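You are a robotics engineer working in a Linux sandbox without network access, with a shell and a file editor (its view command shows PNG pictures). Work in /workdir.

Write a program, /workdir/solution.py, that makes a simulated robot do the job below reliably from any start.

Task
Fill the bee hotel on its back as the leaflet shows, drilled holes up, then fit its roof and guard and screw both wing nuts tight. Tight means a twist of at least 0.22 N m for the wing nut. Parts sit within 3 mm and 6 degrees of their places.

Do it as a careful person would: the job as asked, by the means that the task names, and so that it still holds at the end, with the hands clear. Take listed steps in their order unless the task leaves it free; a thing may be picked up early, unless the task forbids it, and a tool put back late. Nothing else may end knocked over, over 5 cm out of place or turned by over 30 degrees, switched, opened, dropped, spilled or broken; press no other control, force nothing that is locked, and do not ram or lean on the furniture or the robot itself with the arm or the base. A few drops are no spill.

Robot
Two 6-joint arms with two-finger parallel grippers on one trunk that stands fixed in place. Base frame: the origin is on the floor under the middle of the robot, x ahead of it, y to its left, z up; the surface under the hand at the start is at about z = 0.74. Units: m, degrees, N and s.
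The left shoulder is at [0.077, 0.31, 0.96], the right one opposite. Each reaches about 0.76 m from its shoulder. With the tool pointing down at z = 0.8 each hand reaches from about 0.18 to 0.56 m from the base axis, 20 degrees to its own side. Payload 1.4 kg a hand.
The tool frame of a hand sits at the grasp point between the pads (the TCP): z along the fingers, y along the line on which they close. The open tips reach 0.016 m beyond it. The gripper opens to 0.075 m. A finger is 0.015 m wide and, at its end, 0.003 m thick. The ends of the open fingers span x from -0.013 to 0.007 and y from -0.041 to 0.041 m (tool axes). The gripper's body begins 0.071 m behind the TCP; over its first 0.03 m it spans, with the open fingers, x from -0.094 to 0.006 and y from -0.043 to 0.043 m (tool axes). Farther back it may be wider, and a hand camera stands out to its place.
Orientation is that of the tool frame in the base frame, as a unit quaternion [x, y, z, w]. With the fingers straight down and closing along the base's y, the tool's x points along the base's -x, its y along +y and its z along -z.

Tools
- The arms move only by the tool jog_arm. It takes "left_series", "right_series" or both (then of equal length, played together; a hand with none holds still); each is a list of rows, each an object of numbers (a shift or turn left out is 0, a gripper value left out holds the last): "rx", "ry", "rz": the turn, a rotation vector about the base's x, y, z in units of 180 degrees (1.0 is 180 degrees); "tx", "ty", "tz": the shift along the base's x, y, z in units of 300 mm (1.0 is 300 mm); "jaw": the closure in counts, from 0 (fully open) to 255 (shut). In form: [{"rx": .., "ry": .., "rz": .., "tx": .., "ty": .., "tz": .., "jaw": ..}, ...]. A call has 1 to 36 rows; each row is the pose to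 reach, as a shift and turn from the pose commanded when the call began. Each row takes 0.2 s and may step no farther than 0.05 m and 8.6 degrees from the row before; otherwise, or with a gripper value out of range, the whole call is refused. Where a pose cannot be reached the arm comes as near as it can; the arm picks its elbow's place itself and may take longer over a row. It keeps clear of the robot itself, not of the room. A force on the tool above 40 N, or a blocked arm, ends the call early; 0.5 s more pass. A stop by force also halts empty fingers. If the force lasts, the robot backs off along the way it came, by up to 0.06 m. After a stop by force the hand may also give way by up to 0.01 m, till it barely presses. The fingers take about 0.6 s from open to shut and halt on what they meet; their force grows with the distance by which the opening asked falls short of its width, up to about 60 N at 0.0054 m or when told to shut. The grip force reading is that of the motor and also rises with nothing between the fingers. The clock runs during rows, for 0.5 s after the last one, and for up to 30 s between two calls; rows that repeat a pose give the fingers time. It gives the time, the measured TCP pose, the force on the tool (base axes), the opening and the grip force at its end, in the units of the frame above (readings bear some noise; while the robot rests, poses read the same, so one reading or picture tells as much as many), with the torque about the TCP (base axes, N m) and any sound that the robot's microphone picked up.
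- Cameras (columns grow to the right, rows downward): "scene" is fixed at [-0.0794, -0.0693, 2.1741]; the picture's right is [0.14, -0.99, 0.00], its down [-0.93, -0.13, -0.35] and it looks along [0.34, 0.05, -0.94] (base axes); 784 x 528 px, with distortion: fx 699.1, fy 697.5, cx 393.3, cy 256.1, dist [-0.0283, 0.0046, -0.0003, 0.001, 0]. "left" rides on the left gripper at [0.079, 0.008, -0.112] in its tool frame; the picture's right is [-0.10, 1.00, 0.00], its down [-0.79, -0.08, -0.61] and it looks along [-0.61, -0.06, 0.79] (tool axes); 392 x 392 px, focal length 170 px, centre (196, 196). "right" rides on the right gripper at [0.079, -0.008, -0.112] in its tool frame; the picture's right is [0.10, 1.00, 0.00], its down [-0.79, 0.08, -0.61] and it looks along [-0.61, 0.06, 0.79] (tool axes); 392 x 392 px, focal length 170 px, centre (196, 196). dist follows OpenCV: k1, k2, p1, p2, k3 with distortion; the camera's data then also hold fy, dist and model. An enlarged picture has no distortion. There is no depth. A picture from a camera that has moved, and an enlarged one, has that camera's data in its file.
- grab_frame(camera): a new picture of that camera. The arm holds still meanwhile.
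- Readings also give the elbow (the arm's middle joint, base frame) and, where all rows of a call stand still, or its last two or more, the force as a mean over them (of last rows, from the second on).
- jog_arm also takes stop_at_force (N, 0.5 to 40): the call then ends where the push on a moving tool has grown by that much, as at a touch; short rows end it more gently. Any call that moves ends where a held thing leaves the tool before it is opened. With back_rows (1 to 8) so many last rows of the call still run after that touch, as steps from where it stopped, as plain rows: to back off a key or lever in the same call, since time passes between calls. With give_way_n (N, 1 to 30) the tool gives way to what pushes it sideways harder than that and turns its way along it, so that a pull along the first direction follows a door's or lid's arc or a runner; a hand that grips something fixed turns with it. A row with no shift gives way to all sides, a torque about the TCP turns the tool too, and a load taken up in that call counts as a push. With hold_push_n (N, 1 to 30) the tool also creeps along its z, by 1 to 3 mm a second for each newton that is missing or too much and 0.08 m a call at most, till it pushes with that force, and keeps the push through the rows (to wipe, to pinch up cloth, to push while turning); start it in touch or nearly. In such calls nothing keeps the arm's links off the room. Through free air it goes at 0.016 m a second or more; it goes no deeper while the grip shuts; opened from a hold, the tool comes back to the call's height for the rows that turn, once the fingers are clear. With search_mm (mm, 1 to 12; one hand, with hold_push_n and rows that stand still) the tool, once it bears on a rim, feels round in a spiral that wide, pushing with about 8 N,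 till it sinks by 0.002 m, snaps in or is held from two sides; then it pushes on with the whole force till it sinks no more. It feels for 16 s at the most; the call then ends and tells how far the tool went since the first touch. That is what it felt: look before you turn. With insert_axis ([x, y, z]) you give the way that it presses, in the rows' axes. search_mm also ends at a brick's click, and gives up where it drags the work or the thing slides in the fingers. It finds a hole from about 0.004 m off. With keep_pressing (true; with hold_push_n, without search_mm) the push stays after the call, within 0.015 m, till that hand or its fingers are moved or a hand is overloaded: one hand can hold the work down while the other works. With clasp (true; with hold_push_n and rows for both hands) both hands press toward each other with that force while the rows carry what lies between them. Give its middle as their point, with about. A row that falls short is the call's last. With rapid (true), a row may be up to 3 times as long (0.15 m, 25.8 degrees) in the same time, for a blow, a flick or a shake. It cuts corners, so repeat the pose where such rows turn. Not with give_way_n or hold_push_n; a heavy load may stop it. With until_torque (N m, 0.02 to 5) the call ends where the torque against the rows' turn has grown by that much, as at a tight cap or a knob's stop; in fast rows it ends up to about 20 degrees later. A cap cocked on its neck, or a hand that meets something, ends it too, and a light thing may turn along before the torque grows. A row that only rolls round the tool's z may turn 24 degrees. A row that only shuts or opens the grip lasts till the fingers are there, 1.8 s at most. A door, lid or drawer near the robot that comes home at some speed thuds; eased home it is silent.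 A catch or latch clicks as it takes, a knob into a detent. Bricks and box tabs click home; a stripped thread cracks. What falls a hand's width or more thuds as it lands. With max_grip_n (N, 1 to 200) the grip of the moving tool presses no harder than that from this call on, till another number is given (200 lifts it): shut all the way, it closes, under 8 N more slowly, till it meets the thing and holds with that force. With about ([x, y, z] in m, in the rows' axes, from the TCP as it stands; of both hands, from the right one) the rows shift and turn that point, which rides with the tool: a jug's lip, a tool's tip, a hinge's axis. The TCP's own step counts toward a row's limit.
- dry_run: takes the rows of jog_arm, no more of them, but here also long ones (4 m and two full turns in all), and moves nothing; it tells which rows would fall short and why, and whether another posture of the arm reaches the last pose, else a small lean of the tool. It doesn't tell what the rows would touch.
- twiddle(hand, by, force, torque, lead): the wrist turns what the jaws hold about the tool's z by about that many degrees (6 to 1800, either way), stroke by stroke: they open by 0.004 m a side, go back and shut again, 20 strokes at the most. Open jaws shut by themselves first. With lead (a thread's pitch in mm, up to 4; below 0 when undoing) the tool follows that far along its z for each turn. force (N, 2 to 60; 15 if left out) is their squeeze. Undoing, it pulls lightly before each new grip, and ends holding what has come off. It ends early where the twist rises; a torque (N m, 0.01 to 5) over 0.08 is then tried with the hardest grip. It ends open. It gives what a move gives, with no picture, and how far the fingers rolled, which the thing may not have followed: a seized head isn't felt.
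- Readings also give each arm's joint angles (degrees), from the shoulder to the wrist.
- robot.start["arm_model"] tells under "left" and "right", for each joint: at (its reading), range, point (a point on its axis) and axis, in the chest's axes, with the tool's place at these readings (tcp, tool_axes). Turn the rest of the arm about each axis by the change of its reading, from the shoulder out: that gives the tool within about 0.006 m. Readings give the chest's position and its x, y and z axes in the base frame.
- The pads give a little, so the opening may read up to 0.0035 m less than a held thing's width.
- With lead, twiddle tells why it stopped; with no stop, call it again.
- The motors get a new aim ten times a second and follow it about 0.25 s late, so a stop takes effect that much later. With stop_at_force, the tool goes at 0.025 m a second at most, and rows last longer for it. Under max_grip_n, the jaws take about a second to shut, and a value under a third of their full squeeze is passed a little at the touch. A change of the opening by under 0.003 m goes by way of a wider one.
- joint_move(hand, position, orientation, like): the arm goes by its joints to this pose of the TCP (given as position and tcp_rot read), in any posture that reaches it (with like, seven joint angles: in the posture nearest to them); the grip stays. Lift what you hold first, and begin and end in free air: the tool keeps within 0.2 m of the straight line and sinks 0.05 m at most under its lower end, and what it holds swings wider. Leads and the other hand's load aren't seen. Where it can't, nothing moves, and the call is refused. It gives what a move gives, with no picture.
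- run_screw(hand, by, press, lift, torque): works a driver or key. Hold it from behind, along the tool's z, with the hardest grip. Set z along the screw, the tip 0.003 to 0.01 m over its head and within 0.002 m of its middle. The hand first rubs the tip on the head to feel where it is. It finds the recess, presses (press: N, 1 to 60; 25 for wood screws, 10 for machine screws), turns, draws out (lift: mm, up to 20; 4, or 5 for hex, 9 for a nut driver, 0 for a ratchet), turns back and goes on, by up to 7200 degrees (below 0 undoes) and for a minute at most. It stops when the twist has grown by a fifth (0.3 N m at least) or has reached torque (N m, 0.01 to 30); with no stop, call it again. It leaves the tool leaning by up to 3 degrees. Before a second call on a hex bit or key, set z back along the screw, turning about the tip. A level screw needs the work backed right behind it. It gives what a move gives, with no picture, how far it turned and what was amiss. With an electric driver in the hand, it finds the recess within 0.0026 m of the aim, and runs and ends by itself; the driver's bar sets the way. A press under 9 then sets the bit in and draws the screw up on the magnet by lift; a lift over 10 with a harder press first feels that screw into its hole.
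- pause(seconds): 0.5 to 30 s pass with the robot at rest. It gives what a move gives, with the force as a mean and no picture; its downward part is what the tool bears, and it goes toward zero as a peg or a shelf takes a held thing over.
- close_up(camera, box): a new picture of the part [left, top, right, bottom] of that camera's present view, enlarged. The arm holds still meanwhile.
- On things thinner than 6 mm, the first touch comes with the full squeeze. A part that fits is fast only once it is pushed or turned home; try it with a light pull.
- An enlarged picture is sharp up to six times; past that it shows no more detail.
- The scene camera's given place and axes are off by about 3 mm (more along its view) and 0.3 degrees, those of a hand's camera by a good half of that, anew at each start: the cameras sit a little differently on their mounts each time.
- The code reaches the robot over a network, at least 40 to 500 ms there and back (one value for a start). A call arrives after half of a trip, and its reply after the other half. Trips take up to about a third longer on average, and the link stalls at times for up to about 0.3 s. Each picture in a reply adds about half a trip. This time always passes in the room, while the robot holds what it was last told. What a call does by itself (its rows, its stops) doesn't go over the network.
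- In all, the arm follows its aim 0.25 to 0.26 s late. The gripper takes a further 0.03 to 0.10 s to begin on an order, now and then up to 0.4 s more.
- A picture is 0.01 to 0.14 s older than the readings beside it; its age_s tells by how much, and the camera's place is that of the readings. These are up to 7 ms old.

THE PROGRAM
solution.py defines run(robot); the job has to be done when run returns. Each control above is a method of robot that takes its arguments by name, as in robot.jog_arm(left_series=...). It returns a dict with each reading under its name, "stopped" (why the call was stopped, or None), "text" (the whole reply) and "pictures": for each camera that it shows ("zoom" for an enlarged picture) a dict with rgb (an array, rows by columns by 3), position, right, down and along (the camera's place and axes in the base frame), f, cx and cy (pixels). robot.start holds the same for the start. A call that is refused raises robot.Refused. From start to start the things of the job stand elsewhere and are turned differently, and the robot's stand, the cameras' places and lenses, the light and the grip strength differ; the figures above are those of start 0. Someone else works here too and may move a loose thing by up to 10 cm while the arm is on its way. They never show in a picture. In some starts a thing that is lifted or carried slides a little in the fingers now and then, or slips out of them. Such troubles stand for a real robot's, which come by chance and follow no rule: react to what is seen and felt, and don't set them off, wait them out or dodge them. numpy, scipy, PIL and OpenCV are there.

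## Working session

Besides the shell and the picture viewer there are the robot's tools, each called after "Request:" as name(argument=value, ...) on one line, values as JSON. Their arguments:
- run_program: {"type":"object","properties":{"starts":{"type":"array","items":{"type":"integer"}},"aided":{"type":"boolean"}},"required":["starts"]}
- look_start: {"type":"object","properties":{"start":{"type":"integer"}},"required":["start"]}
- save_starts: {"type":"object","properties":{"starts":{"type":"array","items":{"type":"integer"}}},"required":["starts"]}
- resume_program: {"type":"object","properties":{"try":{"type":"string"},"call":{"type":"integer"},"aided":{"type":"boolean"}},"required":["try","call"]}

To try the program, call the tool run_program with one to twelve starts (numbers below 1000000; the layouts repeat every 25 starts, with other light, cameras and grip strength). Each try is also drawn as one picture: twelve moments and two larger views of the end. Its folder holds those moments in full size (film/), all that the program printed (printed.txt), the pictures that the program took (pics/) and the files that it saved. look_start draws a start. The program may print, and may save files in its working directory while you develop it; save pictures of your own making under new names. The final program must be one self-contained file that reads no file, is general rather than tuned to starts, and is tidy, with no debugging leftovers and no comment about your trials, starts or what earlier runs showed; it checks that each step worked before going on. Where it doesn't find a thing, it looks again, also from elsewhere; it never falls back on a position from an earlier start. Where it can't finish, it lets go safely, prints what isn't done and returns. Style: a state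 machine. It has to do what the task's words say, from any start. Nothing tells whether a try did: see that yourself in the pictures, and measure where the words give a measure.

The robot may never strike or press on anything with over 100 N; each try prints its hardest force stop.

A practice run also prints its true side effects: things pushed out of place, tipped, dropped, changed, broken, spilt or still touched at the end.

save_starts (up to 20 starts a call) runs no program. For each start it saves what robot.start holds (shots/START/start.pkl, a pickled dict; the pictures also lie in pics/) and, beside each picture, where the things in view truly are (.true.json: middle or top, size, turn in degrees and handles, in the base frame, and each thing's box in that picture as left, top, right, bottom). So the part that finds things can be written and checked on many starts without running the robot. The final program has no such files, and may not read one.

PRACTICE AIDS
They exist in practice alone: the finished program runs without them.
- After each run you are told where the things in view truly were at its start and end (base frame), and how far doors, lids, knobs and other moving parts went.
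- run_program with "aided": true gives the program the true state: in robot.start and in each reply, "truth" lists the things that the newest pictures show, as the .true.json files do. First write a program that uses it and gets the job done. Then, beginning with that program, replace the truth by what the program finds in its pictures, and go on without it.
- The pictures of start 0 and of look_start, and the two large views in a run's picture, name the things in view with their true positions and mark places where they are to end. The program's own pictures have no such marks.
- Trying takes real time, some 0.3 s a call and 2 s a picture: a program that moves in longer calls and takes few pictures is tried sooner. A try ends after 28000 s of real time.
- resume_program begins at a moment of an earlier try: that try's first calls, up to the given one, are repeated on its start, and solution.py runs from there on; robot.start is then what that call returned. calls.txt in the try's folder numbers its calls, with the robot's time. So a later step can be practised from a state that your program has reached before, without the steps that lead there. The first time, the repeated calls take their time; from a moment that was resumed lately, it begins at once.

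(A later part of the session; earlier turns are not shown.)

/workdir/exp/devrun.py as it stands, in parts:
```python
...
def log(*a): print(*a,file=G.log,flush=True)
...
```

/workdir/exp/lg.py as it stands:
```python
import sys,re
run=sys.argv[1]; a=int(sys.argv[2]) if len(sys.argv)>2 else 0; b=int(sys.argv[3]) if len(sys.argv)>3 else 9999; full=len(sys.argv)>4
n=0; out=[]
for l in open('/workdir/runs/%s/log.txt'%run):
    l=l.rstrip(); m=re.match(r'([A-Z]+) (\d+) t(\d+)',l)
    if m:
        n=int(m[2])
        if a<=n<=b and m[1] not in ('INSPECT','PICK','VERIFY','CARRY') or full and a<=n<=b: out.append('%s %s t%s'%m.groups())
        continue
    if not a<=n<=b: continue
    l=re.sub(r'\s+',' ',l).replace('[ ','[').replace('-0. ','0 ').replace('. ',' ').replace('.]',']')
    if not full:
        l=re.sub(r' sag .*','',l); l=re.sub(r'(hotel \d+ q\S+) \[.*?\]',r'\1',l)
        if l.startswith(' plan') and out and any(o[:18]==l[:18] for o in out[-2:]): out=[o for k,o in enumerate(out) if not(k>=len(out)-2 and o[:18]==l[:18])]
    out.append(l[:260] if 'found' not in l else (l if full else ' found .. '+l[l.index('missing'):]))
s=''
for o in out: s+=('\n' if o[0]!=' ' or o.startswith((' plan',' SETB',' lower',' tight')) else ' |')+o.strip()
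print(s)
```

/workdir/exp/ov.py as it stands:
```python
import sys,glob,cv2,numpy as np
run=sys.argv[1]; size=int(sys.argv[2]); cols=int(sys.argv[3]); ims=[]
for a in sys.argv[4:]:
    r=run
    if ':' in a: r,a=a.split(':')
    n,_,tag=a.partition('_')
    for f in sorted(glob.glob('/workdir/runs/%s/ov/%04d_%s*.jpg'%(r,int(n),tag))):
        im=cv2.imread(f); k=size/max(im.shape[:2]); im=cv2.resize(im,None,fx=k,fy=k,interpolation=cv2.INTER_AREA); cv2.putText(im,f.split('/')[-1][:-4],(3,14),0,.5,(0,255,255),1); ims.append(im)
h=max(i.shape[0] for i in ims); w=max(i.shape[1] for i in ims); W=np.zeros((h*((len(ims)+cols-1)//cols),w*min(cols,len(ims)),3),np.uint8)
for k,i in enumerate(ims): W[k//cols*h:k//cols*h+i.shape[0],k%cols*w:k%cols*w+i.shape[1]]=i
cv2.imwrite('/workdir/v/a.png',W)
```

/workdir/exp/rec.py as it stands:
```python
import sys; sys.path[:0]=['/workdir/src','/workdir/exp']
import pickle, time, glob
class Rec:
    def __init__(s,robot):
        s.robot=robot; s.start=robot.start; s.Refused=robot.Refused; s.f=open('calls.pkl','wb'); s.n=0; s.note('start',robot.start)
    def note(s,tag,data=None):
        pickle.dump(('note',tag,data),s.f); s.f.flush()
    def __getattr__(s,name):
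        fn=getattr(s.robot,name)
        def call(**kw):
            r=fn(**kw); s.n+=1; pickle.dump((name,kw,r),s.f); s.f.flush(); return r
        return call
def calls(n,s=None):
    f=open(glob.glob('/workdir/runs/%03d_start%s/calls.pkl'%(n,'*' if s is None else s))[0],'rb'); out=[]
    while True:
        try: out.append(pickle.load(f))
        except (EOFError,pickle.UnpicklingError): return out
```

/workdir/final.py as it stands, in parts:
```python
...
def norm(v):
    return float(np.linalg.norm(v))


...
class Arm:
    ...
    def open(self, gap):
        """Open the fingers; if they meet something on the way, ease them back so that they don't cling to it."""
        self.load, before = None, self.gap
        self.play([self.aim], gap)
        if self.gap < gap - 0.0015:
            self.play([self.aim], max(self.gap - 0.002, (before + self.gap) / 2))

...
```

View /workdir/v/a.png

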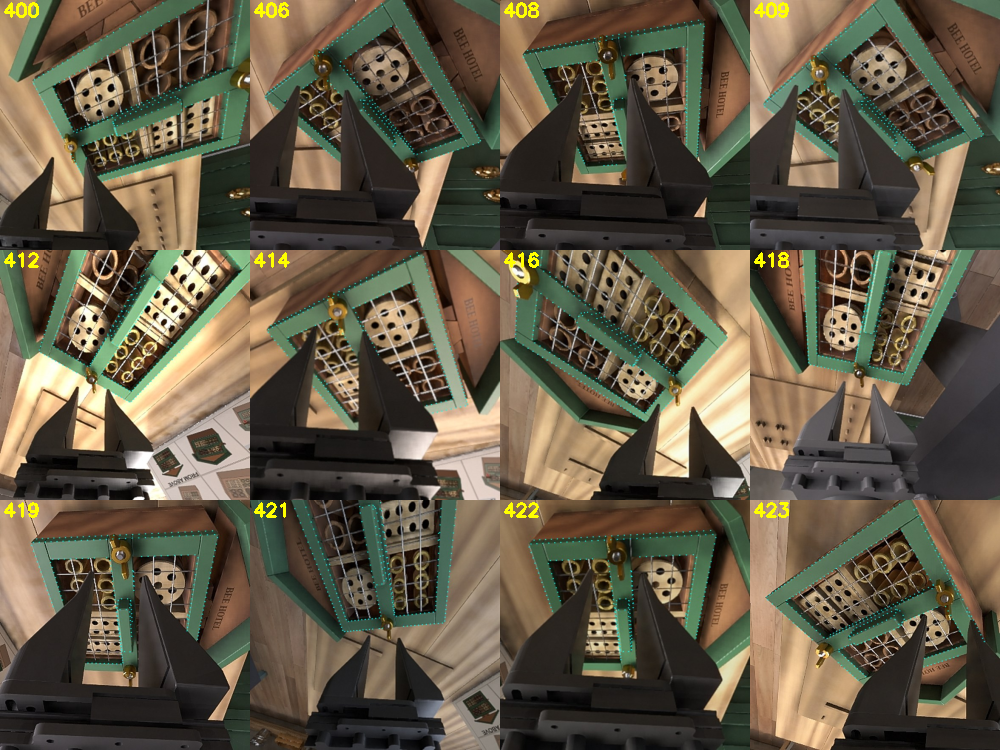

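```bash
cd /workdir; python exp/lg.py 039_start412 165 250 | cut -c1-220; echo; python exp/lg.py 039_start412 730 790 | cut -c1-220
```

```text
RECOVER 186 t430 |side q0.87 [0 0.6 -1.9 0 -0.3 0.3] across 0.39 |hotel 190 q0.76 both q0.85 [7 0.1 -7.1 -0.3 9.9 -0.1] SLID foot [10.2 0.6 119 ] |side q0.86 [1.7 0 -1.8 0 -0.3 0.2] across 0.40 |hotel 196 q0.77 both q0.8
lower 213 goal 0 ok (-0.9 -1.4 75) (-0.5 -0.1 71) (-0.6 -0.3 54) (-0.8 -0.4 51) (-1.0 -0.6 29) (-1.0 -0.5 8) (-0.9 -0.3 -1) |hotel 218 q0.78 |part 219 q0.72 [0.6 0.2 0.2 -0.4 -0.6 0.1]
CHOOSE 219 t489 |again 223 q0.90 2 [-2.9 2.9 -0.2 0.1 0.1 0.6]
plan l short divider (0.547 0.244 0.777) yaw 91 tilt 0 r0.49 lean 10 skew 0 gap 30 -> place lean 10 cost 4.6 0.0s |glance 226 q0.90 [6.3 -0.2 1 -0.1 0.7 -0.1]
SETBACK 226 Setback the short divider can't be approached
RECOVER 226 t504
CHOOSE 228 t508 |again 232 q0.87 2 [-6.9 -0.2 -0.5 0 -0.3 0.1]
plan l short divider (0.547 0.244 0.777) yaw 91 tilt 1 r0.49 lean 12 skew 7 gap 30 -> place lean 10 cost 4.8 0.0s |glance 236 q0.88 [3.5 0.1 -1.1 0.3 -0.4 -0.2] |grasp 240 [-0.1 0.2 1.1 -0.2 0.2 -0.1] gap 7.5 of 7.8 |sid
lower 257 goal 0 ok (-0.3 0.0 55) (-0.2 0.0 51) (-0.3 -0.2 28) (-0.7 0.3 6) (-1.0 -0.1 -1)

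 |hotel 737 q0.94 |part 738 q0.88 [-0.4 0.6 -1 -0.6 -0.1 -0.5]
CHOOSE 738 t1615 |again 742 q0.92 2 [-1.7 -1.3 0.3 -0.4 0.1 -0.1]
plan r guard (0.507 -0.534 0.760) yaw 20 tilt 1 r0.50 lean 10 skew 0 gap 33 -> place lean 11 cost 1.0 0.0s |glance 745 q0.84 [-0.5 0.2 0.4 0 0 -0.2] |grasp 747 [0.1 0.2 0.7 -0.2 -0.2 0.2] gap 16.9 of 11.2
SETBACK 747 Setback the fingers missed the guard
RECOVER 747 t1636
CHOOSE 749 t1640 |again 753 q0.93 2 [0.3 -0.2 0.2 0.1 0 0.1]
plan r guard (0.506 -0.533 0.760) yaw 20 tilt 0 r0.50 lean 10 skew 0 gap 33 -> place lean 11 cost 3.0 0.0s |glance 757 q0.85 [0.6 2.5 0.1 -0.2 0 0.1] |grasp 759 [-2 -2.2 -0.1 0 0 -0.2] gap 16.8 of 11.2
SETBACK 759 Setback the fingers missed the guard
RECOVER 759 t1662
CHOOSE 761 t1666 |again 765 q0.93 2 [0 -1.8 0.1 0.2 0 -0.3]
plan r guard (0.507 -0.533 0.760) yaw 20 tilt 1 r0.50 lean 10 skew 0 gap 33 -> place lean 11 cost 5.0 0.0s |glance 769 q0.84 [-0.1 1.7 -0.1 -0.2 -0.1 0.1] |grasp 772 [0.4 -3 3.3 -0.3 -0.1 -0.1] gap 11.1 of 11.2 |side q0.
lower 787 goal -0 ok (0.9 -0.4 16) (0.7 -0.4 13) (1.4 -1.2 1) |hotel 792 q0.90 |part 793 q0.90 [0 0 0.1 0.1 0.1 0 ]
```

```bash
cd /workdir; for s in 400 406 408 409 412 414 416 418 419 421 422 423; do echo == $s; grep -n -i "seat.*log\|log.*seat\|centre" runs/039_start$s/log.txt | cut -c1-200; done; grep -n "birch log" runs/039_start400/log.txt | tail -20 | cut -c1-200
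```

```text
== 400
298:    centre 668 [ 3.4 -2.2]
301:    centred 679
305:    centre 682 [ 3.4 -0.6]
308:    centred 692
== 406
== 408
== 409
== 412
== 414
== 416
== 418
== 419
== 421
== 422
== 423
272:    plan l birch log (0.725 0.254 0.768) yaw 0 tilt 0 r0.67 lean 50 skew 0 gap 72 -> spot (0.36 0.48) yaw 30 tilt 0 lean 50 cost 13.1 0.2s
275:    plan l birch log (0.724 0.256 0.768) yaw -0 tilt 0 r0.67 lean 50 skew 0 gap 72 -> spot (0.36 0.48) yaw 30 tilt 0 lean 50 cost 13.1 0.2s
282:    plan l birch log (0.454 0.323 0.777) yaw 0 tilt 0 r0.39 lean 20 skew 0 gap 72 -> place lean 20 cost 4.1 0.1s
285:    plan l birch log (0.455 0.325 0.777) yaw 0 tilt 0 r0.40 lean 20 skew 0 gap 72 -> place lean 20 cost 4.1 0.1s
```

```bash
cd /workdir; sed -n 284,316p runs/039_start400/log.txt | cut -c1-240; echo; sed -n '/^CHOOSE 1[5-7]/,/^CHOOSE 219/p' runs/039_start412/log.txt | cut -c1-260 | head -50; ls runs/039_start412/ov | tr '\n' ' ' | grep -o "[0-9]*7[4-7][0-9]_[a-z]*"
```

```text
    again 640 q0.83 2 [ 1.2  2.5 -0.  -0.1  0.1  0.1]
    plan l birch log (0.455 0.325 0.777) yaw 0 tilt 0 r0.40 lean 20 skew 0 gap 72 -> place lean 20 cost 4.1 0.1s
PICK 640 t1215 cpu105 #14
    glance 643 q0.79 [-0.9 -2.3 -0.7  0.6 -0.6  0. ]
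    grasp 646 [ 0.2  0.8  1.2 -0.2 -0.2  0.1] gap 48.7 of 50.0 sag [ 0.3 -0.1 -0.1 -0.   0.1  0.3]
CARRY 646 t1227 cpu105 #14
    side q0.89 [-1.   1.8 -2.9  0.3  0.3  0.3] across 0.82
    hotel 648 q0.85 [ 1.6  1.2 -0.7  0.  -0.3  0.2] both q0.74 [ 0.4 -0.5 -0.3 -0.3 -0.1  0.1]  foot [ 3.8  2.7 90.2]
    hotel 654 q0.81 [-0.8  0.2  0.3  0.4 -0.   0.1] load q0.77 [ 0.1 -0.  -0.1  0.   0.  -0. ]  foot [ 1.6  0.  70.9]
    hotel 657 q0.86 [ 1.1  0.4 -0.2 -0.3 -0.   0. ] load q0.75 [ 0.1 -0.  -0.2  0.   0.  -0. ]  foot [ 1.8  0.2 69.8]
    lower 662 goal 16 ok (0.4 1.3 55) (0.8 1.9 50) (0.7 1.7 28) (1.5 0.9 17)
VERIFY 665 t1260 cpu106 #14
    hotel 667 q0.86 [-0.6 -0.4  0.1 -0.   0.1 -0.1]
    part 668 q0.80 [-3.3  2.3  0.8 -0.1 -0.1  0. ]
    centre 668 [ 3.4 -2.2]
    hotel 672 q0.91 [-0.1  1.7 -2.7  0.4  0.3  0.2]
    hotel 674 q0.90 [-0.2  0.2  0.2  0.  -0.1  0. ]
    centred 679
VERIFY 679 t1288 cpu107 #14
    hotel 681 q0.89 [-0.6  0.4  0.  -0.   0.1  0.1]
    part 682 q0.91 [-3.4  0.7  1.1  0.1 -0.1 -0. ]
    centre 682 [ 3.4 -0.6]
    hotel 685 q0.90 [ 0.4 -0.1 -0.  -0.  -0.  -0. ]
    hotel 687 q0.90 [ 0.3  0.1 -0.2  0.  -0.  -0. ]
    centred 692
VERIFY 692 t1308 cpu107 #14
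    hotel 694 q0.88 [-1.2  0.5  0.1 -0.   0.   0.1]
    part 695 q0.93 [-2.4  0.3  1.1  0.1 -0.  -0. ]
CHOOSE 695 t1309 cpu108 #15
    plan r roof (0.565 -0.286 0.789) yaw -85 tilt 0 r0.51 lean 10 skew 0 gap 31 -> place lean 10 cost 4.3 0.0s
INSPECT 695 t1309 cpu108 #15
    again 699 q0.87 2 [-1.5  1.1  0.5 -0.4  0.1 -0.3]
    plan r roof (0.564 -0.285 0.789) yaw -86 tilt 0 r0.50 lean 10 skew 0 gap 31 -> place lean 10 cost 4.2 0.0s

0742_again
0742_again
0745_glance
0753_again
0753_again
0757_glance
0765_again
0765_again
0769_glance
0774_hotel
0778_load
0778_side
```

```bash
cd /workdir; head -75 runs/039_start412/log.txt | tail -62 | cut -c1-240; python exp/ov.py 039_start412 330 3 745_glance 757_glance 769_glance
```

```text
PICK 127 t255 cpu61 #0
    glance 130 q0.91 [-0.8  0.9 -0.2  0.   0.2  0.1]
    grasp 134 [ 0.1 -0.5  1.6 -0.  -0.1 -0.1] gap 15.9 of 15.9 sag [-0.  -0.1 -0.   0.1 -0.1 -0. ]
CARRY 134 t272 cpu61 #0
     load q0.91 [ 0.5 -0.1  0.8  0.2  0.  -0.2]  
CHOOSE 141 t288 cpu61 #0
    plan l long divider (0.606 0.242 0.776) yaw 90 tilt 0 r0.55 lean 17 skew 14 gap 30 -> place lean 10 cost 6.1 0.3s
INSPECT 141 t288 cpu61 #0
    again 146 q0.92 2 [ 0.8 -0.1  0.1  0.2  0.1  0.2]
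    plan l long divider (0.607 0.242 0.776) yaw 90 tilt 0 r0.55 lean 17 skew 14 gap 30 -> place lean 10 cost 6.3 0.0s
PICK 146 t301 cpu61 #0
    glance 149 q0.81 [ 0.6 -0.5  0.4 -0.3  0.4 -0.3]
    grasp 153 [ 0.4 -1.9  0.1  0.2 -0.1  0.1] gap 7.9 of 7.8 sag [-0.1 -0.3  0.5 -0.3  0.   0. ]
CARRY 153 t319 cpu62 #0
    side q0.86 [ 1.1  1.  -2.  -0.1 -0.2  0.3] across 0.41
    hotel 155 q0.77 [-0.4 -2.1  1.3  0.1  0.2 -0. ] both q0.84 [ 0.4 -0.6 -1.7  0.2  1.   0.1] SLID foot [  5.3   3.5 111.3]
    hotel 161 q0.74 [-1.6 -0.2 -0.6 -0.1  0.1 -0.1] load q0.68 [-0.2  0.2  0.2 -0.2 -0.1 -0.1]  foot [ 0.3 -0.5 91.9]
    hotel 164 q0.75 [ 0.7  0.6 -0.   0.  -0.1  0.1] load q0.69 [-0.7  0.3  0.7 -0.7 -0.3 -0.3]  foot [ 0.7  0.5 87.4]
    lower 186 goal -0 STUCK (-1.7 -2.8 80) w(2.0 0.8 74) (-0.2 0.1 74) (-1.2 -0.9 74) (-1.1 -0.5 58) w(-0.2 -0.7 58) (-0.9 -1.2 56) (-2.3 -1.5 54) (-4.4 -1.7 46) w(-3.8 -1.4 45) (-4.3 -1.7 41) w(-5.6 -1.0 43) (-4.6 -1.0 41) w(-5.7 -1.2 43) 
  SETBACK 186 Setback the long divider did not go in
RECOVER 186 t430 cpu63 #0
CARRY 188 t432 cpu63 #0
    side q0.87 [-0.   0.6 -1.9 -0.  -0.3  0.3] across 0.39
    hotel 190 q0.76 [ 1.7 -0.   0.2  0.  -0.  -0. ] both q0.85 [ 7.   0.1 -7.1 -0.3  9.9 -0.1] SLID foot [ 10.2   0.6 119. ]
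CARRY 194 t444 cpu65 #0
    side q0.86 [ 1.7 -0.  -1.8  0.  -0.3  0.2] across 0.40
    hotel 196 q0.77 [-1.5  0.3  0.  -0.  -0.   0. ] both q0.83 [-0.2  0.1 -0.6 -0.1 -0.1  0. ]  foot [  1.1  -1.4 111.8]
    hotel 202 q0.77 [ 0.9  0.6 -0.8  0.1 -0.1  0.1] load q0.71 [-0.5  0.1  1.  -0.4 -0.   0. ]  foot [-0.3 -0.8 94.5]
    hotel 205 q0.79 [-0.8 -0.8  0.3 -0.1  0.  -0.1] load q0.70 [-0.7  0.1  0.9 -0.3 -0.2 -0. ]  foot [ 0.1 -0.8 88.3]
    lower 213 goal 0 ok (-0.9 -1.4 75) (-0.5 -0.1 71) (-0.6 -0.3 54) (-0.8 -0.4 51) (-1.0 -0.6 29) (-1.0 -0.5 8) (-0.9 -0.3 -1)
VERIFY 216 t487 cpu66 #0
    hotel 218 q0.78 [-0.6 -0.8 -0.3 -0.1  0.1 -0.1]
    part 219 q0.72 [ 0.6  0.2  0.2 -0.4 -0.6  0.1]
CHOOSE 219 t489 cpu67 #1
    plan l short divider (0.550 0.241 0.777) yaw 90 tilt 0 r0.49 lean 12 skew 7 gap 30 -> place lean 10 cost 4.7 0.0s
INSPECT 219 t489 cpu67 #1
    again 223 q0.90 2 [-2.9  2.9 -0.2  0.1  0.1  0.6]
    plan l short divider (0.547 0.244 0.777) yaw 91 tilt 0 r0.49 lean 10 skew 0 gap 30 -> place lean 10 cost 4.6 0.0s
PICK 223 t498 cpu67 #1
    glance 226 q0.90 [ 6.3 -0.2  1.  -0.1  0.7 -0.1]
  SETBACK 226 Setback the short divider can't be approached
RECOVER 226 t504 cpu67 #1
CHOOSE 228 t508 cpu67 #1
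    plan l short divider (0.554 0.244 0.778) yaw 91 tilt 1 r0.50 lean 12 skew 7 gap 30 -> place lean 10 cost 4.8 0.0s
INSPECT 228 t508 cpu67 #1
    again 232 q0.87 2 [-6.9 -0.2 -0.5  0.  -0.3  0.1]
    plan l short divider (0.547 0.244 0.777) yaw 91 tilt 1 r0.49 lean 12 skew 7 gap 30 -> place lean 10 cost 4.8 0.0s
PICK 232 t516 cpu67 #1
    glance 236 q0.88 [ 3.5  0.1 -1.1  0.3 -0.4 -0.2]
    grasp 240 [-0.1  0.2  1.1 -0.2  0.2 -0.1] gap 7.5 of 7.8 sag [-0.1 -0.2  0.4 -0.3  0.  -0. ]
CARRY 240 t538 cpu67 #1
    side q0.86 [ 0.9  0.2 -1.1  0.  -0.3  0.2] across 0.80
    hotel 242 q0.81 [ 1.1 -0.  -0.3  0.1  0.   0.2] both q0.84 [-1.  -0.6 -0.3 -0.6 -0.3  0.6] SLID foot [ 2.6 -1.5 89.7]
    hotel 248 q0.78 [-0.3 -0.6  0.2 -0.  -0.  -0. ] load q0.68 [-0.1 -0.1  0.2  0.2 -0.1  0.1]  foot [ 2.5 -0.6 70. ]
    hotel 251 q0.80 [ 1.1  1.   0.  -0.  -0.   0.2] load q0.70 [-0.1 -0.4  0.1  0.2  0.   0.2]  foot [ 0.4  0.8 69.1]
    lower 257 goal 0 ok (-0.3 0.0 55) (-0.2 0.0 51) (-0.3 -0.2 28) (-0.7 0.3 6) (-1.0 -0.1 -1)
VERIFY 260 t579 cpu68 #1
    hotel 262 q0.77 [-1.1 -0.9  0.2 -0.  -0.  -0.2]
    part 263 q0.91 [-0.4 -1.6  1.  -1.5  0.3  0.2]
CHOOSE 263 t580 cpu68 #2
    plan r bamboo cane (0.417 -0.210 0.769) yaw 0 tilt 0 r0.37 lean 0 skew 0 gap 40 -> place lean 0 cost 0.0 0.5s
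INSPECT 263 t580 cpu69 #2
```

View /workdir/v/a.png

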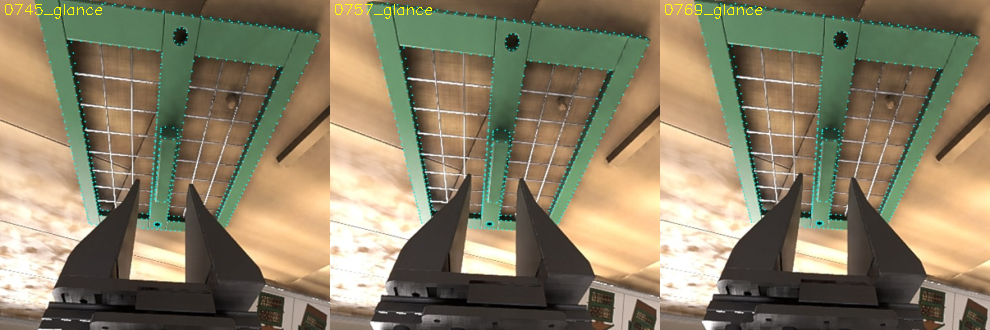

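```bash
cd /workdir; cat > /tmp/logs.py <<'EOF'
import glob,re
for f in sorted(glob.glob('/workdir/runs/03[2489]_start*/log.txt')):
    L=[l.rstrip() for l in open(f)]; on=False; out=[]; plan=''
    for l in L:
        if re.match(r'[A-Z_]+ \d+',l): on=l.endswith('#14')
        elif on:
            s=l.strip()
            if s.startswith('plan'): plan=s[5]+' '+re.sub(r'.*(lean \d+ cost).*',r'\1',s)[:-5]
            if s.startswith('lower'): out.append(plan+' '+' '.join(s.split()[2:5])+' '+re.findall(r'\([^()]*\)',s)[-1])
            if s.startswith('part'): out.append('part '+' '.join(re.findall(r'-?\d+\.\d*',s)[:4]))
            if s.startswith('centre '): out.append('C'+s[s.index('['):])
    print(f[14:26],' | '.join(out))
EOF
python /tmp/logs.py; grep -n "see_part\|def lower\|'lower'" -A6 exp/devrun.py | cut -c1-240 | head -50; grep -h "plan . guard" -A4 runs/03[489]_start*/log.txt | grep grasp | awk '{print $(NF-9),$(NF-8),$(NF-7),$0}' | grep -o "grasp.*of 11.2" | cut -c1-90
```

```text
032_start100 l lean 15 goal 19 ok (2.0 0.3 19) | part 0.43 0.4 -0. 11.1 | part 0.35 -0.3 0.4 -2.9 | part 0.26 -0.1 0.2 0.4
032_start101 l lean 15 goal 19 ok (0.3 -1.2 18) | part 0.78 0. 0.3 -0.1
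032_start102 l lean 5 goal 19 ok (1.0 -0.8 20) | part 0.75 -1.3 0.1 0.7
032_start103 l lean 10 goal 19 ok (0.8 -0.3 20) | part 0.60 0.2 1.1 -2.3
032_start104 
032_start105 l lean 0 goal 19 ok (-0.1 -0.2 19) | part 0.66 -0.4 0.6 -0.8
032_start107 l lean 5 goal 19 ok (0.5 0.5 20) | part 0.95 0.4 -0.8 1.4
032_start108 
032_start38/ l lean 30 goal 19 ok (-0.3 0.3 19) | part 0.74 0.3 0.2 -1.4
032_start40/ 
032_start42/ l lean 10 goal 19 ok (-0.8 -0.2 19) | part 0.97 -0.6 0.8 1.4
032_start45/ l lean 0 goal 19 ok (0.1 -1.3 19) | part 0.62 -0.5 -0.4 -2.1
034_start125 l lean 20 goal 19 ok (0.2 -0.4 20) | part 0.87 -2. 1.9 0.8
034_start128 l lean 10 goal 16 ok (0.0 1.2 16) | part 0.90 -1.7 0.4 1.2
034_start129 l lean 30 goal 16 ok (0.3 -1.4 16) | part 0.82 0.4 -0.1 -1.8
034_start133 l lean 5 goal 19 ok (0.2 0.9 19) | part 0.98 -0.9 -0.1 1.6
034_start136 
034_start155 l lean 0 goal 19 ok (-0.4 -0.6 18) | part 0.92 0.2 -1.2 2.1
034_start156 l lean 5 goal 19 ok (1.4 0.2 17) | part 0.87 -3.1 4.4 0.6 | C[5.4 0.6] | part 0.93 -1.7 3.6 0.5 | C[ 4.  -0.2] | part 0.95 -2. 3.8 0.6 | C[ 4.3 -0. ] | part 0.98 -2.3 2.7 0.6
034_start159 r lean 14 goal 16 ok (0.9 0.1 16) | part 0.98 -1.1 -0.7 1.9
034_start160 l lean 5 goal 19 ok (0.9 -0.4 19) | part 0.99 -0.2 0.9 2.2
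034_start63/ l lean 30 goal 19 ok (0.4 -1.0 18) | part 0.74 -1.5 1.5 -0.1
034_start65/ r lean 10 goal 16 ok (0.2 -0.5 16) | part 0.95 -0.7 -0.9 1.7
034_start95/ l lean 1 goal 19 ok (-0.1 -0.4 20) | part 0.65 -1.4 0.5 -0.7
038_start301 l lean 30 goal 19 ok (1.3 -1.1 19) | part 0.77 -0.6 0.1 -0.3
038_start302 l lean 5 goal 16 ok (0.5 -0.1 17) | part 0.95 0.8 -0. 1.6
038_start303 l lean 5 goal 19 ok (-1.1 -1.1 18) | part 0.77 -1.7 1.8 0.8
038_start304 l lean 30 goal 19 ok (0.5 -0.1 18) | part 0.69 0. 1.1 0.
038_start305 
038_start307 l lean 5 goal 19 ok (-0.4 0.4 19) | part 0.99 -0.1 -0.3 1.5
038_start310 l lean 5 goal 19 ok (0.0 0.1 19) | part 0.95 -0.5 0.8 1.5
038_start311 l lean 10 goal 16 ok (0.8 -0.5 16) | part 0.95 -0.3 1.3 0.8
038_start313 l lean 30 goal 16 ok (0.6 0.1 16) | part 0.65 -0. 0.8 -1.5
038_start315 r lean 10 goal 16 ok (0.5 -0.0 16) | part 0.97 -0.9 -1.3 1.9
038_start317 l lean 10 goal 19 ok (-1.6 -0.0 19) | part 0.87 -0.7 1.5 1.8
038_start320 l lean 0 goal 19 ok (0.1 -1.0 17) | part 0.64 -0.9 -0.2 -1.
039_start400 l lean 20 goal 16 ok (1.5 0.9 17) | part 0.80 -3.3 2.3 0.8 | C[ 3.4 -2.2] | part 0.91 -3.4 0.7 1.1 | C[ 3.4 -0.6] | part 0.93 -2.4 0.3 1.1
039_start406 l lean 5 goal 19 ok (0.6 -0.4 18) | part 0.97 0.7 -0.4 1.7
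039_start408 l lean 5 goal 19 ok (0.1 0.6 18) | part 0.96 0.3 0. 1.7
039_start409 r lean 15 goal 16 ok (-0.1 -0.4 17) | part 0.99 -0. -0.9 0.9
039_start412 r lean 0 goal 19 ok (0.2 -0.1 19) | part 0.96 0.6 1. 1.7
039_start414 part 0.22 -7.9 -0.4 -0. | part 0.15 6.4 1.3 -0. | part 0.16 4. -2. 0.1 | r lean 0 goal 19 ok (-0.3 -1.2 19) | part 0.84 -0.6 -0.8 2.1
039_start416 l lean 20 goal 16 ok (0.4 -0.5 15) | part 0.95 1.6 -0.5 1.9
039_start418 l lean 10 goal 19 ok (-0.4 0.2 18) | part 0.98 -0.3 0.7 1.2
039_start419 l lean 0 goal 19 ok (0.7 -0.7 20) | part 0.97 0.6 0.4 1.5
039_start421 l lean 5 goal 19 ok (0.2 0.4 19) | part 0.95 -1.3 0.1 2.
039_start422 l lean 5 goal 19 ok (-0.5 0.1 19) | part 0.95 -0.1 -0.5 1.4
039_start423 r lean 0 goal 19 ok (0.2 -0.4 18) | part 0.98 -0.9 0.1 0.8
64:@wrap_(Scout,'see_part')
65-def _(o,s,v,t,*a):
66-    f=o(s,v,t,*a); log('    part',ncall(),'q%.2f'%f.quality,mm(difference(f.T,t.T))); snap('part',G.view,[f],s.world.solids(t)); return f
67-@wrap_(Scout,'see_hooked')
68-def _(o,s,vs,t):
69-    f=o(s,vs,t); log('    hooked',ncall(),'q%.2f'%f.quality,mm(difference(f.T,t.T))); G.hooked=(vs,f); return f
70-@wrap_(Finder,'again')
--
102:@wrap_(Handler,'lower')
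103-def _(o,s,arm,place,line,top,goal):
104-    G.trace=[]; G.line=(line,goal)
105-    try: r=o(s,arm,place,line,top,goal)
106-    finally: G.line=None
107-    log('    lower',ncall(),'goal %.0f'%(goal*1e3),'ok' if r else 'STUCK',' '.join(G.trace)); return r
108-G.line=None
grasp 789 [-0.9 -1.6 -1.4 -0.1  0.  -0. ] gap 11.0 of 11.2
grasp 742 [-0.9 -0.4 -0.1  0.   0.3  0.2] gap 11.2 of 11.2
grasp 765 [ 0.6 -0.6  0.1  0.2 -0.2 -0.2] gap 11.4 of 11.2
grasp 829 [ 0.7 -3.1  1.  -0.1  0.  -0.5] gap 11.2 of 11.2
grasp 813 [ 0.4 -0.4  0.4 -0.   0.  -0.1] gap 11.2 of 11.2
grasp 677 [ 0.4 -0.1  1.9 -0.   0.1  0. ] gap 11.4 of 11.2
grasp 757 [ 1.6 -0.3  0.6  0.2 -0.   0.1] gap 11.2 of 11.2
grasp 775 [ 0.1 -1.2  0.9 -0.2 -0.1 -0.3] gap 11.5 of 11.2
grasp 849 [ 1.1 -1.8  0.5  0.2 -0.2 -0.5] gap 11.2 of 11.2
grasp 713 [-0.5 -1.8  0.6 -0.2  0.1 -0.1] gap 11.4 of 11.2
grasp 678 [-0.8 -0.2 -0.3 -0.1  0.4 -0.2] gap 11.2 of 11.2
grasp 758 [ 1.1 -0.4  0.9 -0.1 -0.2 -0.2] gap 11.3 of 11.2
grasp 696 [-2.  -1.8 -0.8 -0.4  0.4 -0.3] gap 11.5 of 11.2
grasp 721 [ 0.2 -0.8  2.1  0.1  0.2  0. ] gap 11.4 of 11.2
grasp 744 [ 1.9 -0.9  1.4 -0.1 -0.1 -0.2] gap 11.4 of 11.2
grasp 692 [-0.9  0.5  0.9  0.   0.4  0.1] gap 11.1 of 11.2
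grasp 752 [ 1.2 -0.7  2.3 -0.1 -0.2 -0.3] gap 11.2 of 11.2
grasp 695 [-0.5  0.5  0.  -0.   0.2  0.1] gap 11.4 of 11.2
grasp 746 [-0.8 -0.9  0.8 -0.2  0.1 -0. ] gap 11.0 of 11.2
grasp 819 [-2.2 -0.3  1.1  0.1  0.1 -0.1] gap 11.3 of 11.2
grasp 723 [-0.7  0.1  0.5 -0.1  0.   0.2] gap 11.4 of 11.2
grasp 697 [-1.2 -1.1 -0.3 -0.1  0.2  0. ] gap 11.6 of 11.2
grasp 704 [ 0.2 -0.8 -0.2 -0.2 -0.  -0.1] gap 11.4 of 11.2
grasp 742 [-0.3 -1.5  1.3 -0.2  0.1 -0.1] gap 11.1 of 11.2
grasp 780 [ 0.1  0.2 -0.4  0.1  0.1  0.1] gap 11.4 of 11.2
grasp 728 [-0.5 -0.2 -0.1  0.3  0.2 -0.1] gap 11.3 of 11.2
grasp 695 [-0.4 -1.7  0.3 -0.1  0.2  0. ] gap 11.4 of 11.2
grasp 747 [ 0.1  0.2  0.7 -0.2 -0.2  0.2] gap 16.9 of 11.2
grasp 759 [-2.  -2.2 -0.1  0.  -0.  -0.2] gap 16.8 of 11.2
grasp 772 [ 0.4 -3.   3.3 -0.3 -0.1 -0.1] gap 11.1 of 11.2
grasp 902 [-0.8 -1.   1.1 -0.1  0.2 -0.1] gap 11.3 of 11.2
grasp 710 [-1.2 -0.1  0.1  0.2  0.1 -0.1] gap 11.2 of 11.2
grasp 710 [-0.3 -0.6 -0.7  0.1  0.2 -0.2] gap 11.6 of 11.2
grasp 756 [ 1.  -1.4  0.4 -0.3 -0.1 -0. ] gap 11.5 of 11.2
grasp 725 [-0.2 -2.1  0.7 -0.2 -0.  -0.2] gap 11.2 of 11.2
grasp 681 [-1.1 -1.5 -1.1 -0.1  0.3 -0.2] gap 11.5 of 11.2
grasp 749 [ 0.3 -0.2  1.6  0.1 -0.1 -0.1] gap 11.5 of 11.2
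```

```bash
cd /workdir; cat > exp/t98.py <<'EOF'
import numpy as np,math
from scipy.optimize import least_squares
# start: yaw, case middle, pipes(c), tubes, log xy, logyaw, measured(base)
D={400:(-180,(359,-82),[(418,-60),(374,-59),(417,-32),(396,-32),(374,-32),(339,-95),(339,-122),(307,-95),(307,-121)],(394,-107),75,(-2.4,.3)),
406:(120,(388,-36),[(415,-39),(449,-44),(436,-75),(438,-25),(460,-62),(424,-57),(343,-39),(327,-11),(350,3),(366,-25)],(384,-81),-90,(.7,-.4)),
408:(90,(424,60),[(473,3),(445,24),(473,45),(445,45),(473,23),(446,2),(411,112),(411,80),(384,113),(384,81)],(399,23),-22,(.3,0)),
409:(120,(404,-58),[(441,-79),(454,-47),(476,-84),(430,-61),(465,-65),(452,-98),(359,-60),(367,-19),(383,-46),(344,-33)],(399,-103),139,(0,-.9)),
412:(91,(369,-53),[(418,-67),(420,-111),(392,-111),(419,-89),(391,-89),(330,-34),(356,-33)],(345,-89),151,(.6,1)),
414:(0,(363,-71),[(327,-93),(305,-119),(306,-93),(348,-120),(348,-93),(327,-120),(384,-31),(384,-58),(416,-31),(416,-59)],(327,-45),62,(-.6,-.8)),
416:(180,(324,-103),[(381,-54),(381,-81),(360,-54),(360,-82),(302,-143),(271,-116),(304,-116),(271,-143)],(363,-131),-85,(1.6,-.5)),
418:(-90,(312,-90),[(290,-54),(263,-76),(263,-54),(290,-75),(290,-34),(264,-33),(326,-111),(352,-143),(352,-111),(326,-142)],(339,-54),29,(-.3,.7)),
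419:(87,(383,40),[(430,1),(402,-19),(403,3),(431,23),(403,24),(429,-20),(373,93),(344,63),(370,62),(345,95)],(355,4),-86,(.6,.4)),
421:(120,(389,-32),[(437,-71),(440,-21),(416,-34),(328,-6),(368,-21),(345,-34),(351,7)],(384,-76),-15,(-1.3,.1)),
422:(89,(397,18),[(446,2),(445,-40),(417,-40),(446,-19),(419,2),(418,-19),(357,71),(357,39),(385,71),(385,39)],(370,-19),-106,(-.1,-.5)),
423:(-121,(358,-109),[(335,-53),(345,-34),(358,-67),(368,-49),(346,-85),(323,-71),(365,-175),(382,-147),(358,-134),(343,-161)],(399,-91),127,(-.9,.1))}
PEG=np.array([(-36.5+a*21.2,-31+b*13.5) for a in(-1,0,1) for b in(-1,1)]+[(36.5+a*16,31+b*13.25) for a in(-1,1) for b in(-1,1)])
def R(a): a=math.radians(a); return np.array([[math.cos(a),-math.sin(a)],[math.sin(a),math.cos(a)]])
def solve(yaw,mid,pipes,log):
    o=np.array(mid)-R(yaw)@(0,4.5); loc=(np.array(pipes)-o)@R(yaw); k=np.linalg.norm(loc[:,None]-PEG,axis=2).argmin(1)
    f=least_squares(lambda p:np.r_[((np.array(pipes)-p[:2])@R(p[2])-PEG[k]).ravel(),(p[2]-yaw)*1.5,(p[:2]+R(p[2])@(0,4.5)-mid)*1.5],[*o,yaw]).x
    return (np.array(log)-f[:2])@R(f[2])-(-36.5,31)
if __name__=='__main__':
  np.set_printoptions(precision=1,suppress=True)
  for s,(yaw,mid,pipes,log,ly,m) in D.items():
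    t=solve(yaw,mid,pipes,log); mc=np.array(m)@R(yaw)
    print(s,'true',t,'%.1f'%np.linalg.norm(t),'meas',mc,'diff case',t-mc,'base',R(yaw)@(t-mc),'logframe',(R(yaw)@(t-mc))@R(ly))
EOF
python exp/t98.py; grep -n "def log_shape" -A10 src/things.py; ls runs/039_start416/ov | grep part | sed -n 14,17p;  ls runs/039_start400/ov | grep part | sed -n 14,19p
```

```text
400 true [ 1.9 -1. ] 2.1 meas [ 2.4 -0.3] diff case [-0.5 -0.7] base [0.5 0.7] logframe [ 0.8 -0.3]
406 true [-0.2 -0.8] 0.8 meas [-0.7 -0.4] diff case [ 0.5 -0.4] base [0.1 0.6] logframe [-0.6  0.1]
408 true [-0.6 -1.7] 1.8 meas [ 0.  -0.3] diff case [-0.6 -1.4] base [ 1.4 -0.6] logframe [ 1.5 -0.1]
409 true [0.1 0.2] 0.3 meas [-0.8  0.4] diff case [ 0.9 -0.2] base [-0.3  0.9] logframe [ 0.8 -0.5]
412 true [ 1.2 -1.7] 2.0 meas [ 1.  -0.6] diff case [ 0.2 -1. ] base [1.  0.2] logframe [-0.8 -0.7]
414 true [ 0.  -0.6] 0.6 meas [-0.6 -0.8] diff case [0.6 0.2] base [0.6 0.2] logframe [ 0.5 -0.5]
416 true [-3.   1.4] 3.3 meas [-1.6  0.5] diff case [-1.4  0.9] base [ 1.4 -0.9] logframe [1.  1.3]
418 true [0.1 0.4] 0.4 meas [-0.7 -0.3] diff case [0.8 0.7] base [ 0.7 -0.8] logframe [ 0.2 -1. ]
419 true [-1.1 -0.6] 1.3 meas [ 0.4 -0.6] diff case [-1.6 -0.1] base [-0.  -1.6] logframe [ 1.6 -0.1]
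421 true [0.9 0. ] 0.9 meas [0.7 1.1] diff case [ 0.2 -1.1] base [0.8 0.7] logframe [0.6 0.9]
422 true [-1.  -0.2] 1.0 meas [-0.5  0.1] diff case [-0.5 -0.3] base [ 0.2 -0.5] logframe [0.4 0.4]
423 true [-0.3 -0.4] 0.5 meas [ 0.4 -0.8] diff case [-0.6  0.4] base [0.7 0.4] logframe [-0.1 -0.7]
67:def log_shape():
68-    s = Shape()
69-    s.cylinder(0, 0, 0.025, 0, LENGTH)
70-    for z in (0.0003, LENGTH - 0.0003):
71-        s.ring(0, 0, z, 0.0248)
72-    return s
73-
74-
75-ROOF_FOOT, ROOF_APEX, ROOF_BOARD, ROOF_TOP, TONGUE_FOOT = 0.0868, 0.0461, 0.0092, 0.0865, 0.0057
76-
77-
0625_part.jpg
0654_part.jpg
0700_part.jpg
0730_part.jpg
0619_part.jpg
0668_part.jpg
0682_part.jpg
0695_part.jpg
0732_part.jpg
0762_part.jpg
```

```bash
cd /workdir; grep -n "#14" -A8 runs/039_start416/log.txt | cut -c1-220 | tail -32; python exp/ov.py 039_start416 490 2 624_hotel 625_part; cat exp/ov.py; sed -n 1,200p src/things.py | sed -n 1,66p
```

```text
274:CHOOSE 625 t1118 cpu105 #14
275-    plan l birch log (0.605 0.125 0.770) yaw 0 tilt 12 r0.57 lean 13 skew 14 gap 72 -> place lean 20 cost 8.7 0.1s
276:INSPECT 625 t1118 cpu106 #14
277-    again 629 q0.87 2 [-0.2  0.2  0.7 -0.   0.   1.5]
278-    plan l birch log (0.604 0.125 0.770) yaw 2 tilt 12 r0.57 lean 13 skew 14 gap 72 -> place lean 20 cost 8.8 0.1s
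279:PICK 629 t1125 cpu106 #14
280-    glance 632 q0.79 [ 1.5 -2.1  0.3  0.1 -0.2 -0.4]
281-    grasp 636 [ 0.6  0.3  1.6 -0.2 -0.1  0.1] gap 49.0 of 50.0 sag [-0.1  0.1 -0.7  0.4 -0.   0.1]
282:CARRY 636 t1139 cpu106 #14
283-    side q0.88 [ 0.2  3.9 -1.4  0.2 -0.   0.4] across 0.41
284-    hotel 638 q0.91 [ 0.7 -1.9 -0.8 -0.  -0.3 -0. ] both q0.78 [ 1.9 -3.8  2.4  2.7  0.3  0.9] SLID foot [-4.9  5.5 92.1]
285-    hotel 644 q0.91 [ 1.2 -0.5  0.5 -0.2  0.   0.1] load q0.82 [-0.1 -0.   0.1  0.   0.   0. ]  foot [ 0.2  1.6 73.2]
286-    lower 648 goal 16 ok (1.2 0.1 53) (0.5 -0.2 32) (0.4 -0.5 15)
287:VERIFY 651 t1170 cpu107 #14
288-    hotel 653 q0.87 [-0.2  0.1  0.1 -0.1  0.   0. ]
289-    part 654 q0.95 [ 1.6 -0.5  1.9  1.4  0.9 -0. ]
290-CHOOSE 654 t1171 cpu107 #15
291-    plan r roof (0.541 -0.454 0.790) yaw -90 tilt 0 r0.51 lean 7 skew 7 gap 31 -> place lean 0 cost 4.3 0.0s
292-INSPECT 654 t1171 cpu107 #15
293-    again 659 q0.86 2 [ 0.3 -0.6  0.2 -0.1  0.2 -0.2]
294-    plan r roof (0.542 -0.455 0.790) yaw -90 tilt 1 r0.51 lean 12 skew 7 gap 31 -> place lean 10 cost 4.5 0.0s
295-PICK 659 t1183 cpu107 #15
import sys,glob,cv2,numpy as np
run=sys.argv[1]; size=int(sys.argv[2]); cols=int(sys.argv[3]); ims=[]
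for a in sys.argv[4:]:
    r=run
    if ':' in a: r,a=a.split(':')
    n,_,tag=a.partition('_')
    for f in sorted(glob.glob('/workdir/runs/%s/ov/%04d_%s*.jpg'%(r,int(n),tag))):
        im=cv2.imread(f); k=size/max(im.shape[:2]); im=cv2.resize(im,None,fx=k,fy=k,interpolation=cv2.INTER_AREA); cv2.putText(im,f.split('/')[-1][:-4],(3,14),0,.5,(0,255,255),1); ims.append(im)
h=max(i.shape[0] for i in ims); w=max(i.shape[1] for i in ims); W=np.zeros((h*((len(ims)+cols-1)//cols),w*min(cols,len(ims)),3),np.uint8)
for k,i in enumerate(ims): W[k//cols*h:k//cols*h+i.shape[0],k%cols*w:k%cols*w+i.shape[1]]=i
cv2.imwrite('/workdir/v/a.png',W)
from shape import *

TABLE, TRAY = 0.74, 0.748
LENGTH = 0.058
RIM, FLOOR, PEG_TOP, STUD_TOP, STUD_X = 0.072, 0.012, 0.038, 0.094, 0.0786
CANE_PEGS = [(-0.0365 + i * 0.0212, -0.031 + j * 0.0135) for i in (0, 1, -1) for j in (1, -1)]
TUBE_PEGS = [(0.0365 + i * 0.016, 0.031 + j * 0.01325) for j in (1, -1) for i in (1, -1)]
LUG_TOP, SEPARATOR_TOP = 0.0587, 0.032
GUARD_PLATE = 0.007
TRAY_HALF = (0.16, 0.15)
TABLE_FRONT, TABLE_LEFT, TABLE_RIGHT = -0.207, 0.368, -0.962


def case_shape():
    s = Shape(0.005)
    outer, inner, groove, half = (0.085, 0.074), (0.0691, 0.0583), (0.0741, 0.0632), 0.0046
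    s.box(-outer[0], outer[0], -outer[1], outer[1], 0, FLOOR, False)
    for a in (-1, 1):
        s.box(a * groove[0], a * outer[0], -outer[1], outer[1], 0, RIM, False)
        s.box(-outer[0], outer[0], a * groove[1], a * outer[1], 0, RIM, False)
        for b in (-1, 1):
            s.box(a * inner[0], a * outer[0], b * half, b * outer[1], 0, RIM, False)
            s.box(a * half, a * outer[0], b * inner[1], b * outer[1], 0, RIM, False)
            s.path([(a * x, b * y) for x, y in ((groove[0], 0), (groove[0], half), (inner[0], half), inner,
                                                (half, inner[1]), (half, groove[1]), (0, groove[1]))], RIM)
            s.line((a * outer[0], b * outer[1], 0), (a * outer[0], b * outer[1], RIM))
            s.line((a * inner[0], b * half, FLOOR), (a * inner[0], b * half, RIM))
            s.line((a * half, b * inner[1], FLOOR), (a * half, b * inner[1], RIM))
        s.cylinder(a * STUD_X, 0, 0.0029, RIM, STUD_TOP)
        s.prism([(a * 0.017, 0.074), (a * 0.027, 0.074), (a * 0.028, 0.083), (a * 0.0117, 0.083)], 0, LUG_TOP, False)
    for pegs, radius in ((CANE_PEGS, 0.0047), (TUBE_PEGS, 0.0082)):
        for x, y in pegs:
            s.cylinder(x, y, radius, FLOOR, PEG_TOP - 0.0008)
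            s.ring(x, y, PEG_TOP, radius - 0.0009)
    s.box(0.0353, 0.0377, -inner[1], -0.005, FLOOR, SEPARATOR_TOP, False)
    for z in (0, RIM):
        s.path([(a * outer[0], b * outer[1]) for a, b in ((1, 1), (-1, 1), (-1, -1), (1, -1), (1, 1))], z)
    return s


def divider_shape(half, notch_up):
    s, t, n = Shape(), 0.0039, 0.0047
    edge, root, back = (LENGTH, LENGTH - 0.0292, 0) if notch_up else (0, 0.0292, LENGTH)
    outline = [(-half, back), (half, back), (half, edge), (n, edge), (n, root), (-n, root), (-n, edge), (-half, edge)]
    s.plate(outline, t)
    s.box(-half, half, -t, t, root, back, False)
    for a in (-1, 1):
        s.box(a * n, a * half, -t, t, 0, LENGTH, False)
    return s


def pipe_shape(radius, bore):
    s = Shape(0.003)
    s.cylinder(0, 0, radius, 0, LENGTH)
    for z, inward in ((0, 0.0005), (LENGTH, -0.0005)):
        s.ring(0, 0, z + inward, radius - 0.0002)
        s.ring(0, 0, z, bore)
    return s


def block_shape():
    s = Shape()
    s.box(-0.0144, 0.0144, -0.0254, 0.0254, 0, LENGTH)
    return s
```

View /workdir/v/a.png

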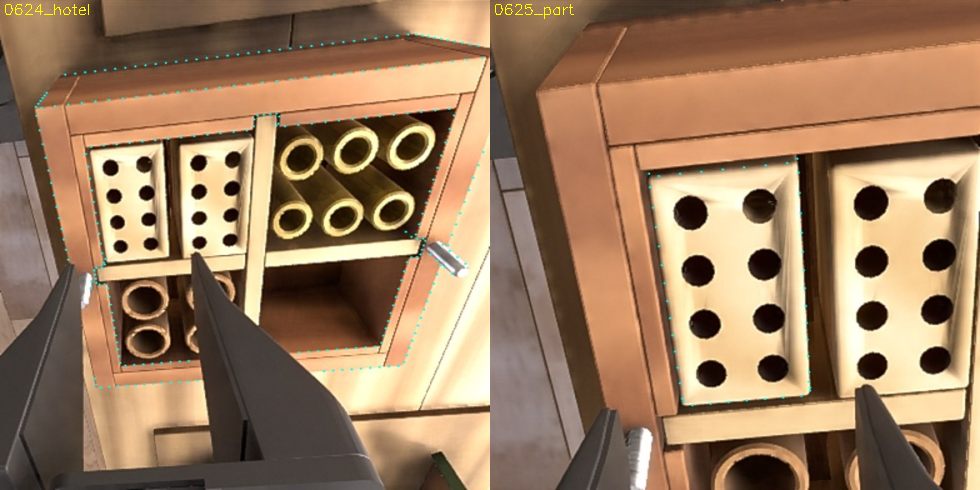

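```bash
cd /workdir; python exp/ov.py 039_start416 490 2 653_hotel 654_part 039_start408:$(ls runs/039_start408/ov | grep part | sed -n 15p | cut -c1-4)_part 039_start419:$(ls runs/039_start419/ov | grep part | sed -n 15p | cut -c1-4)_part
```

```text
(no output)
```

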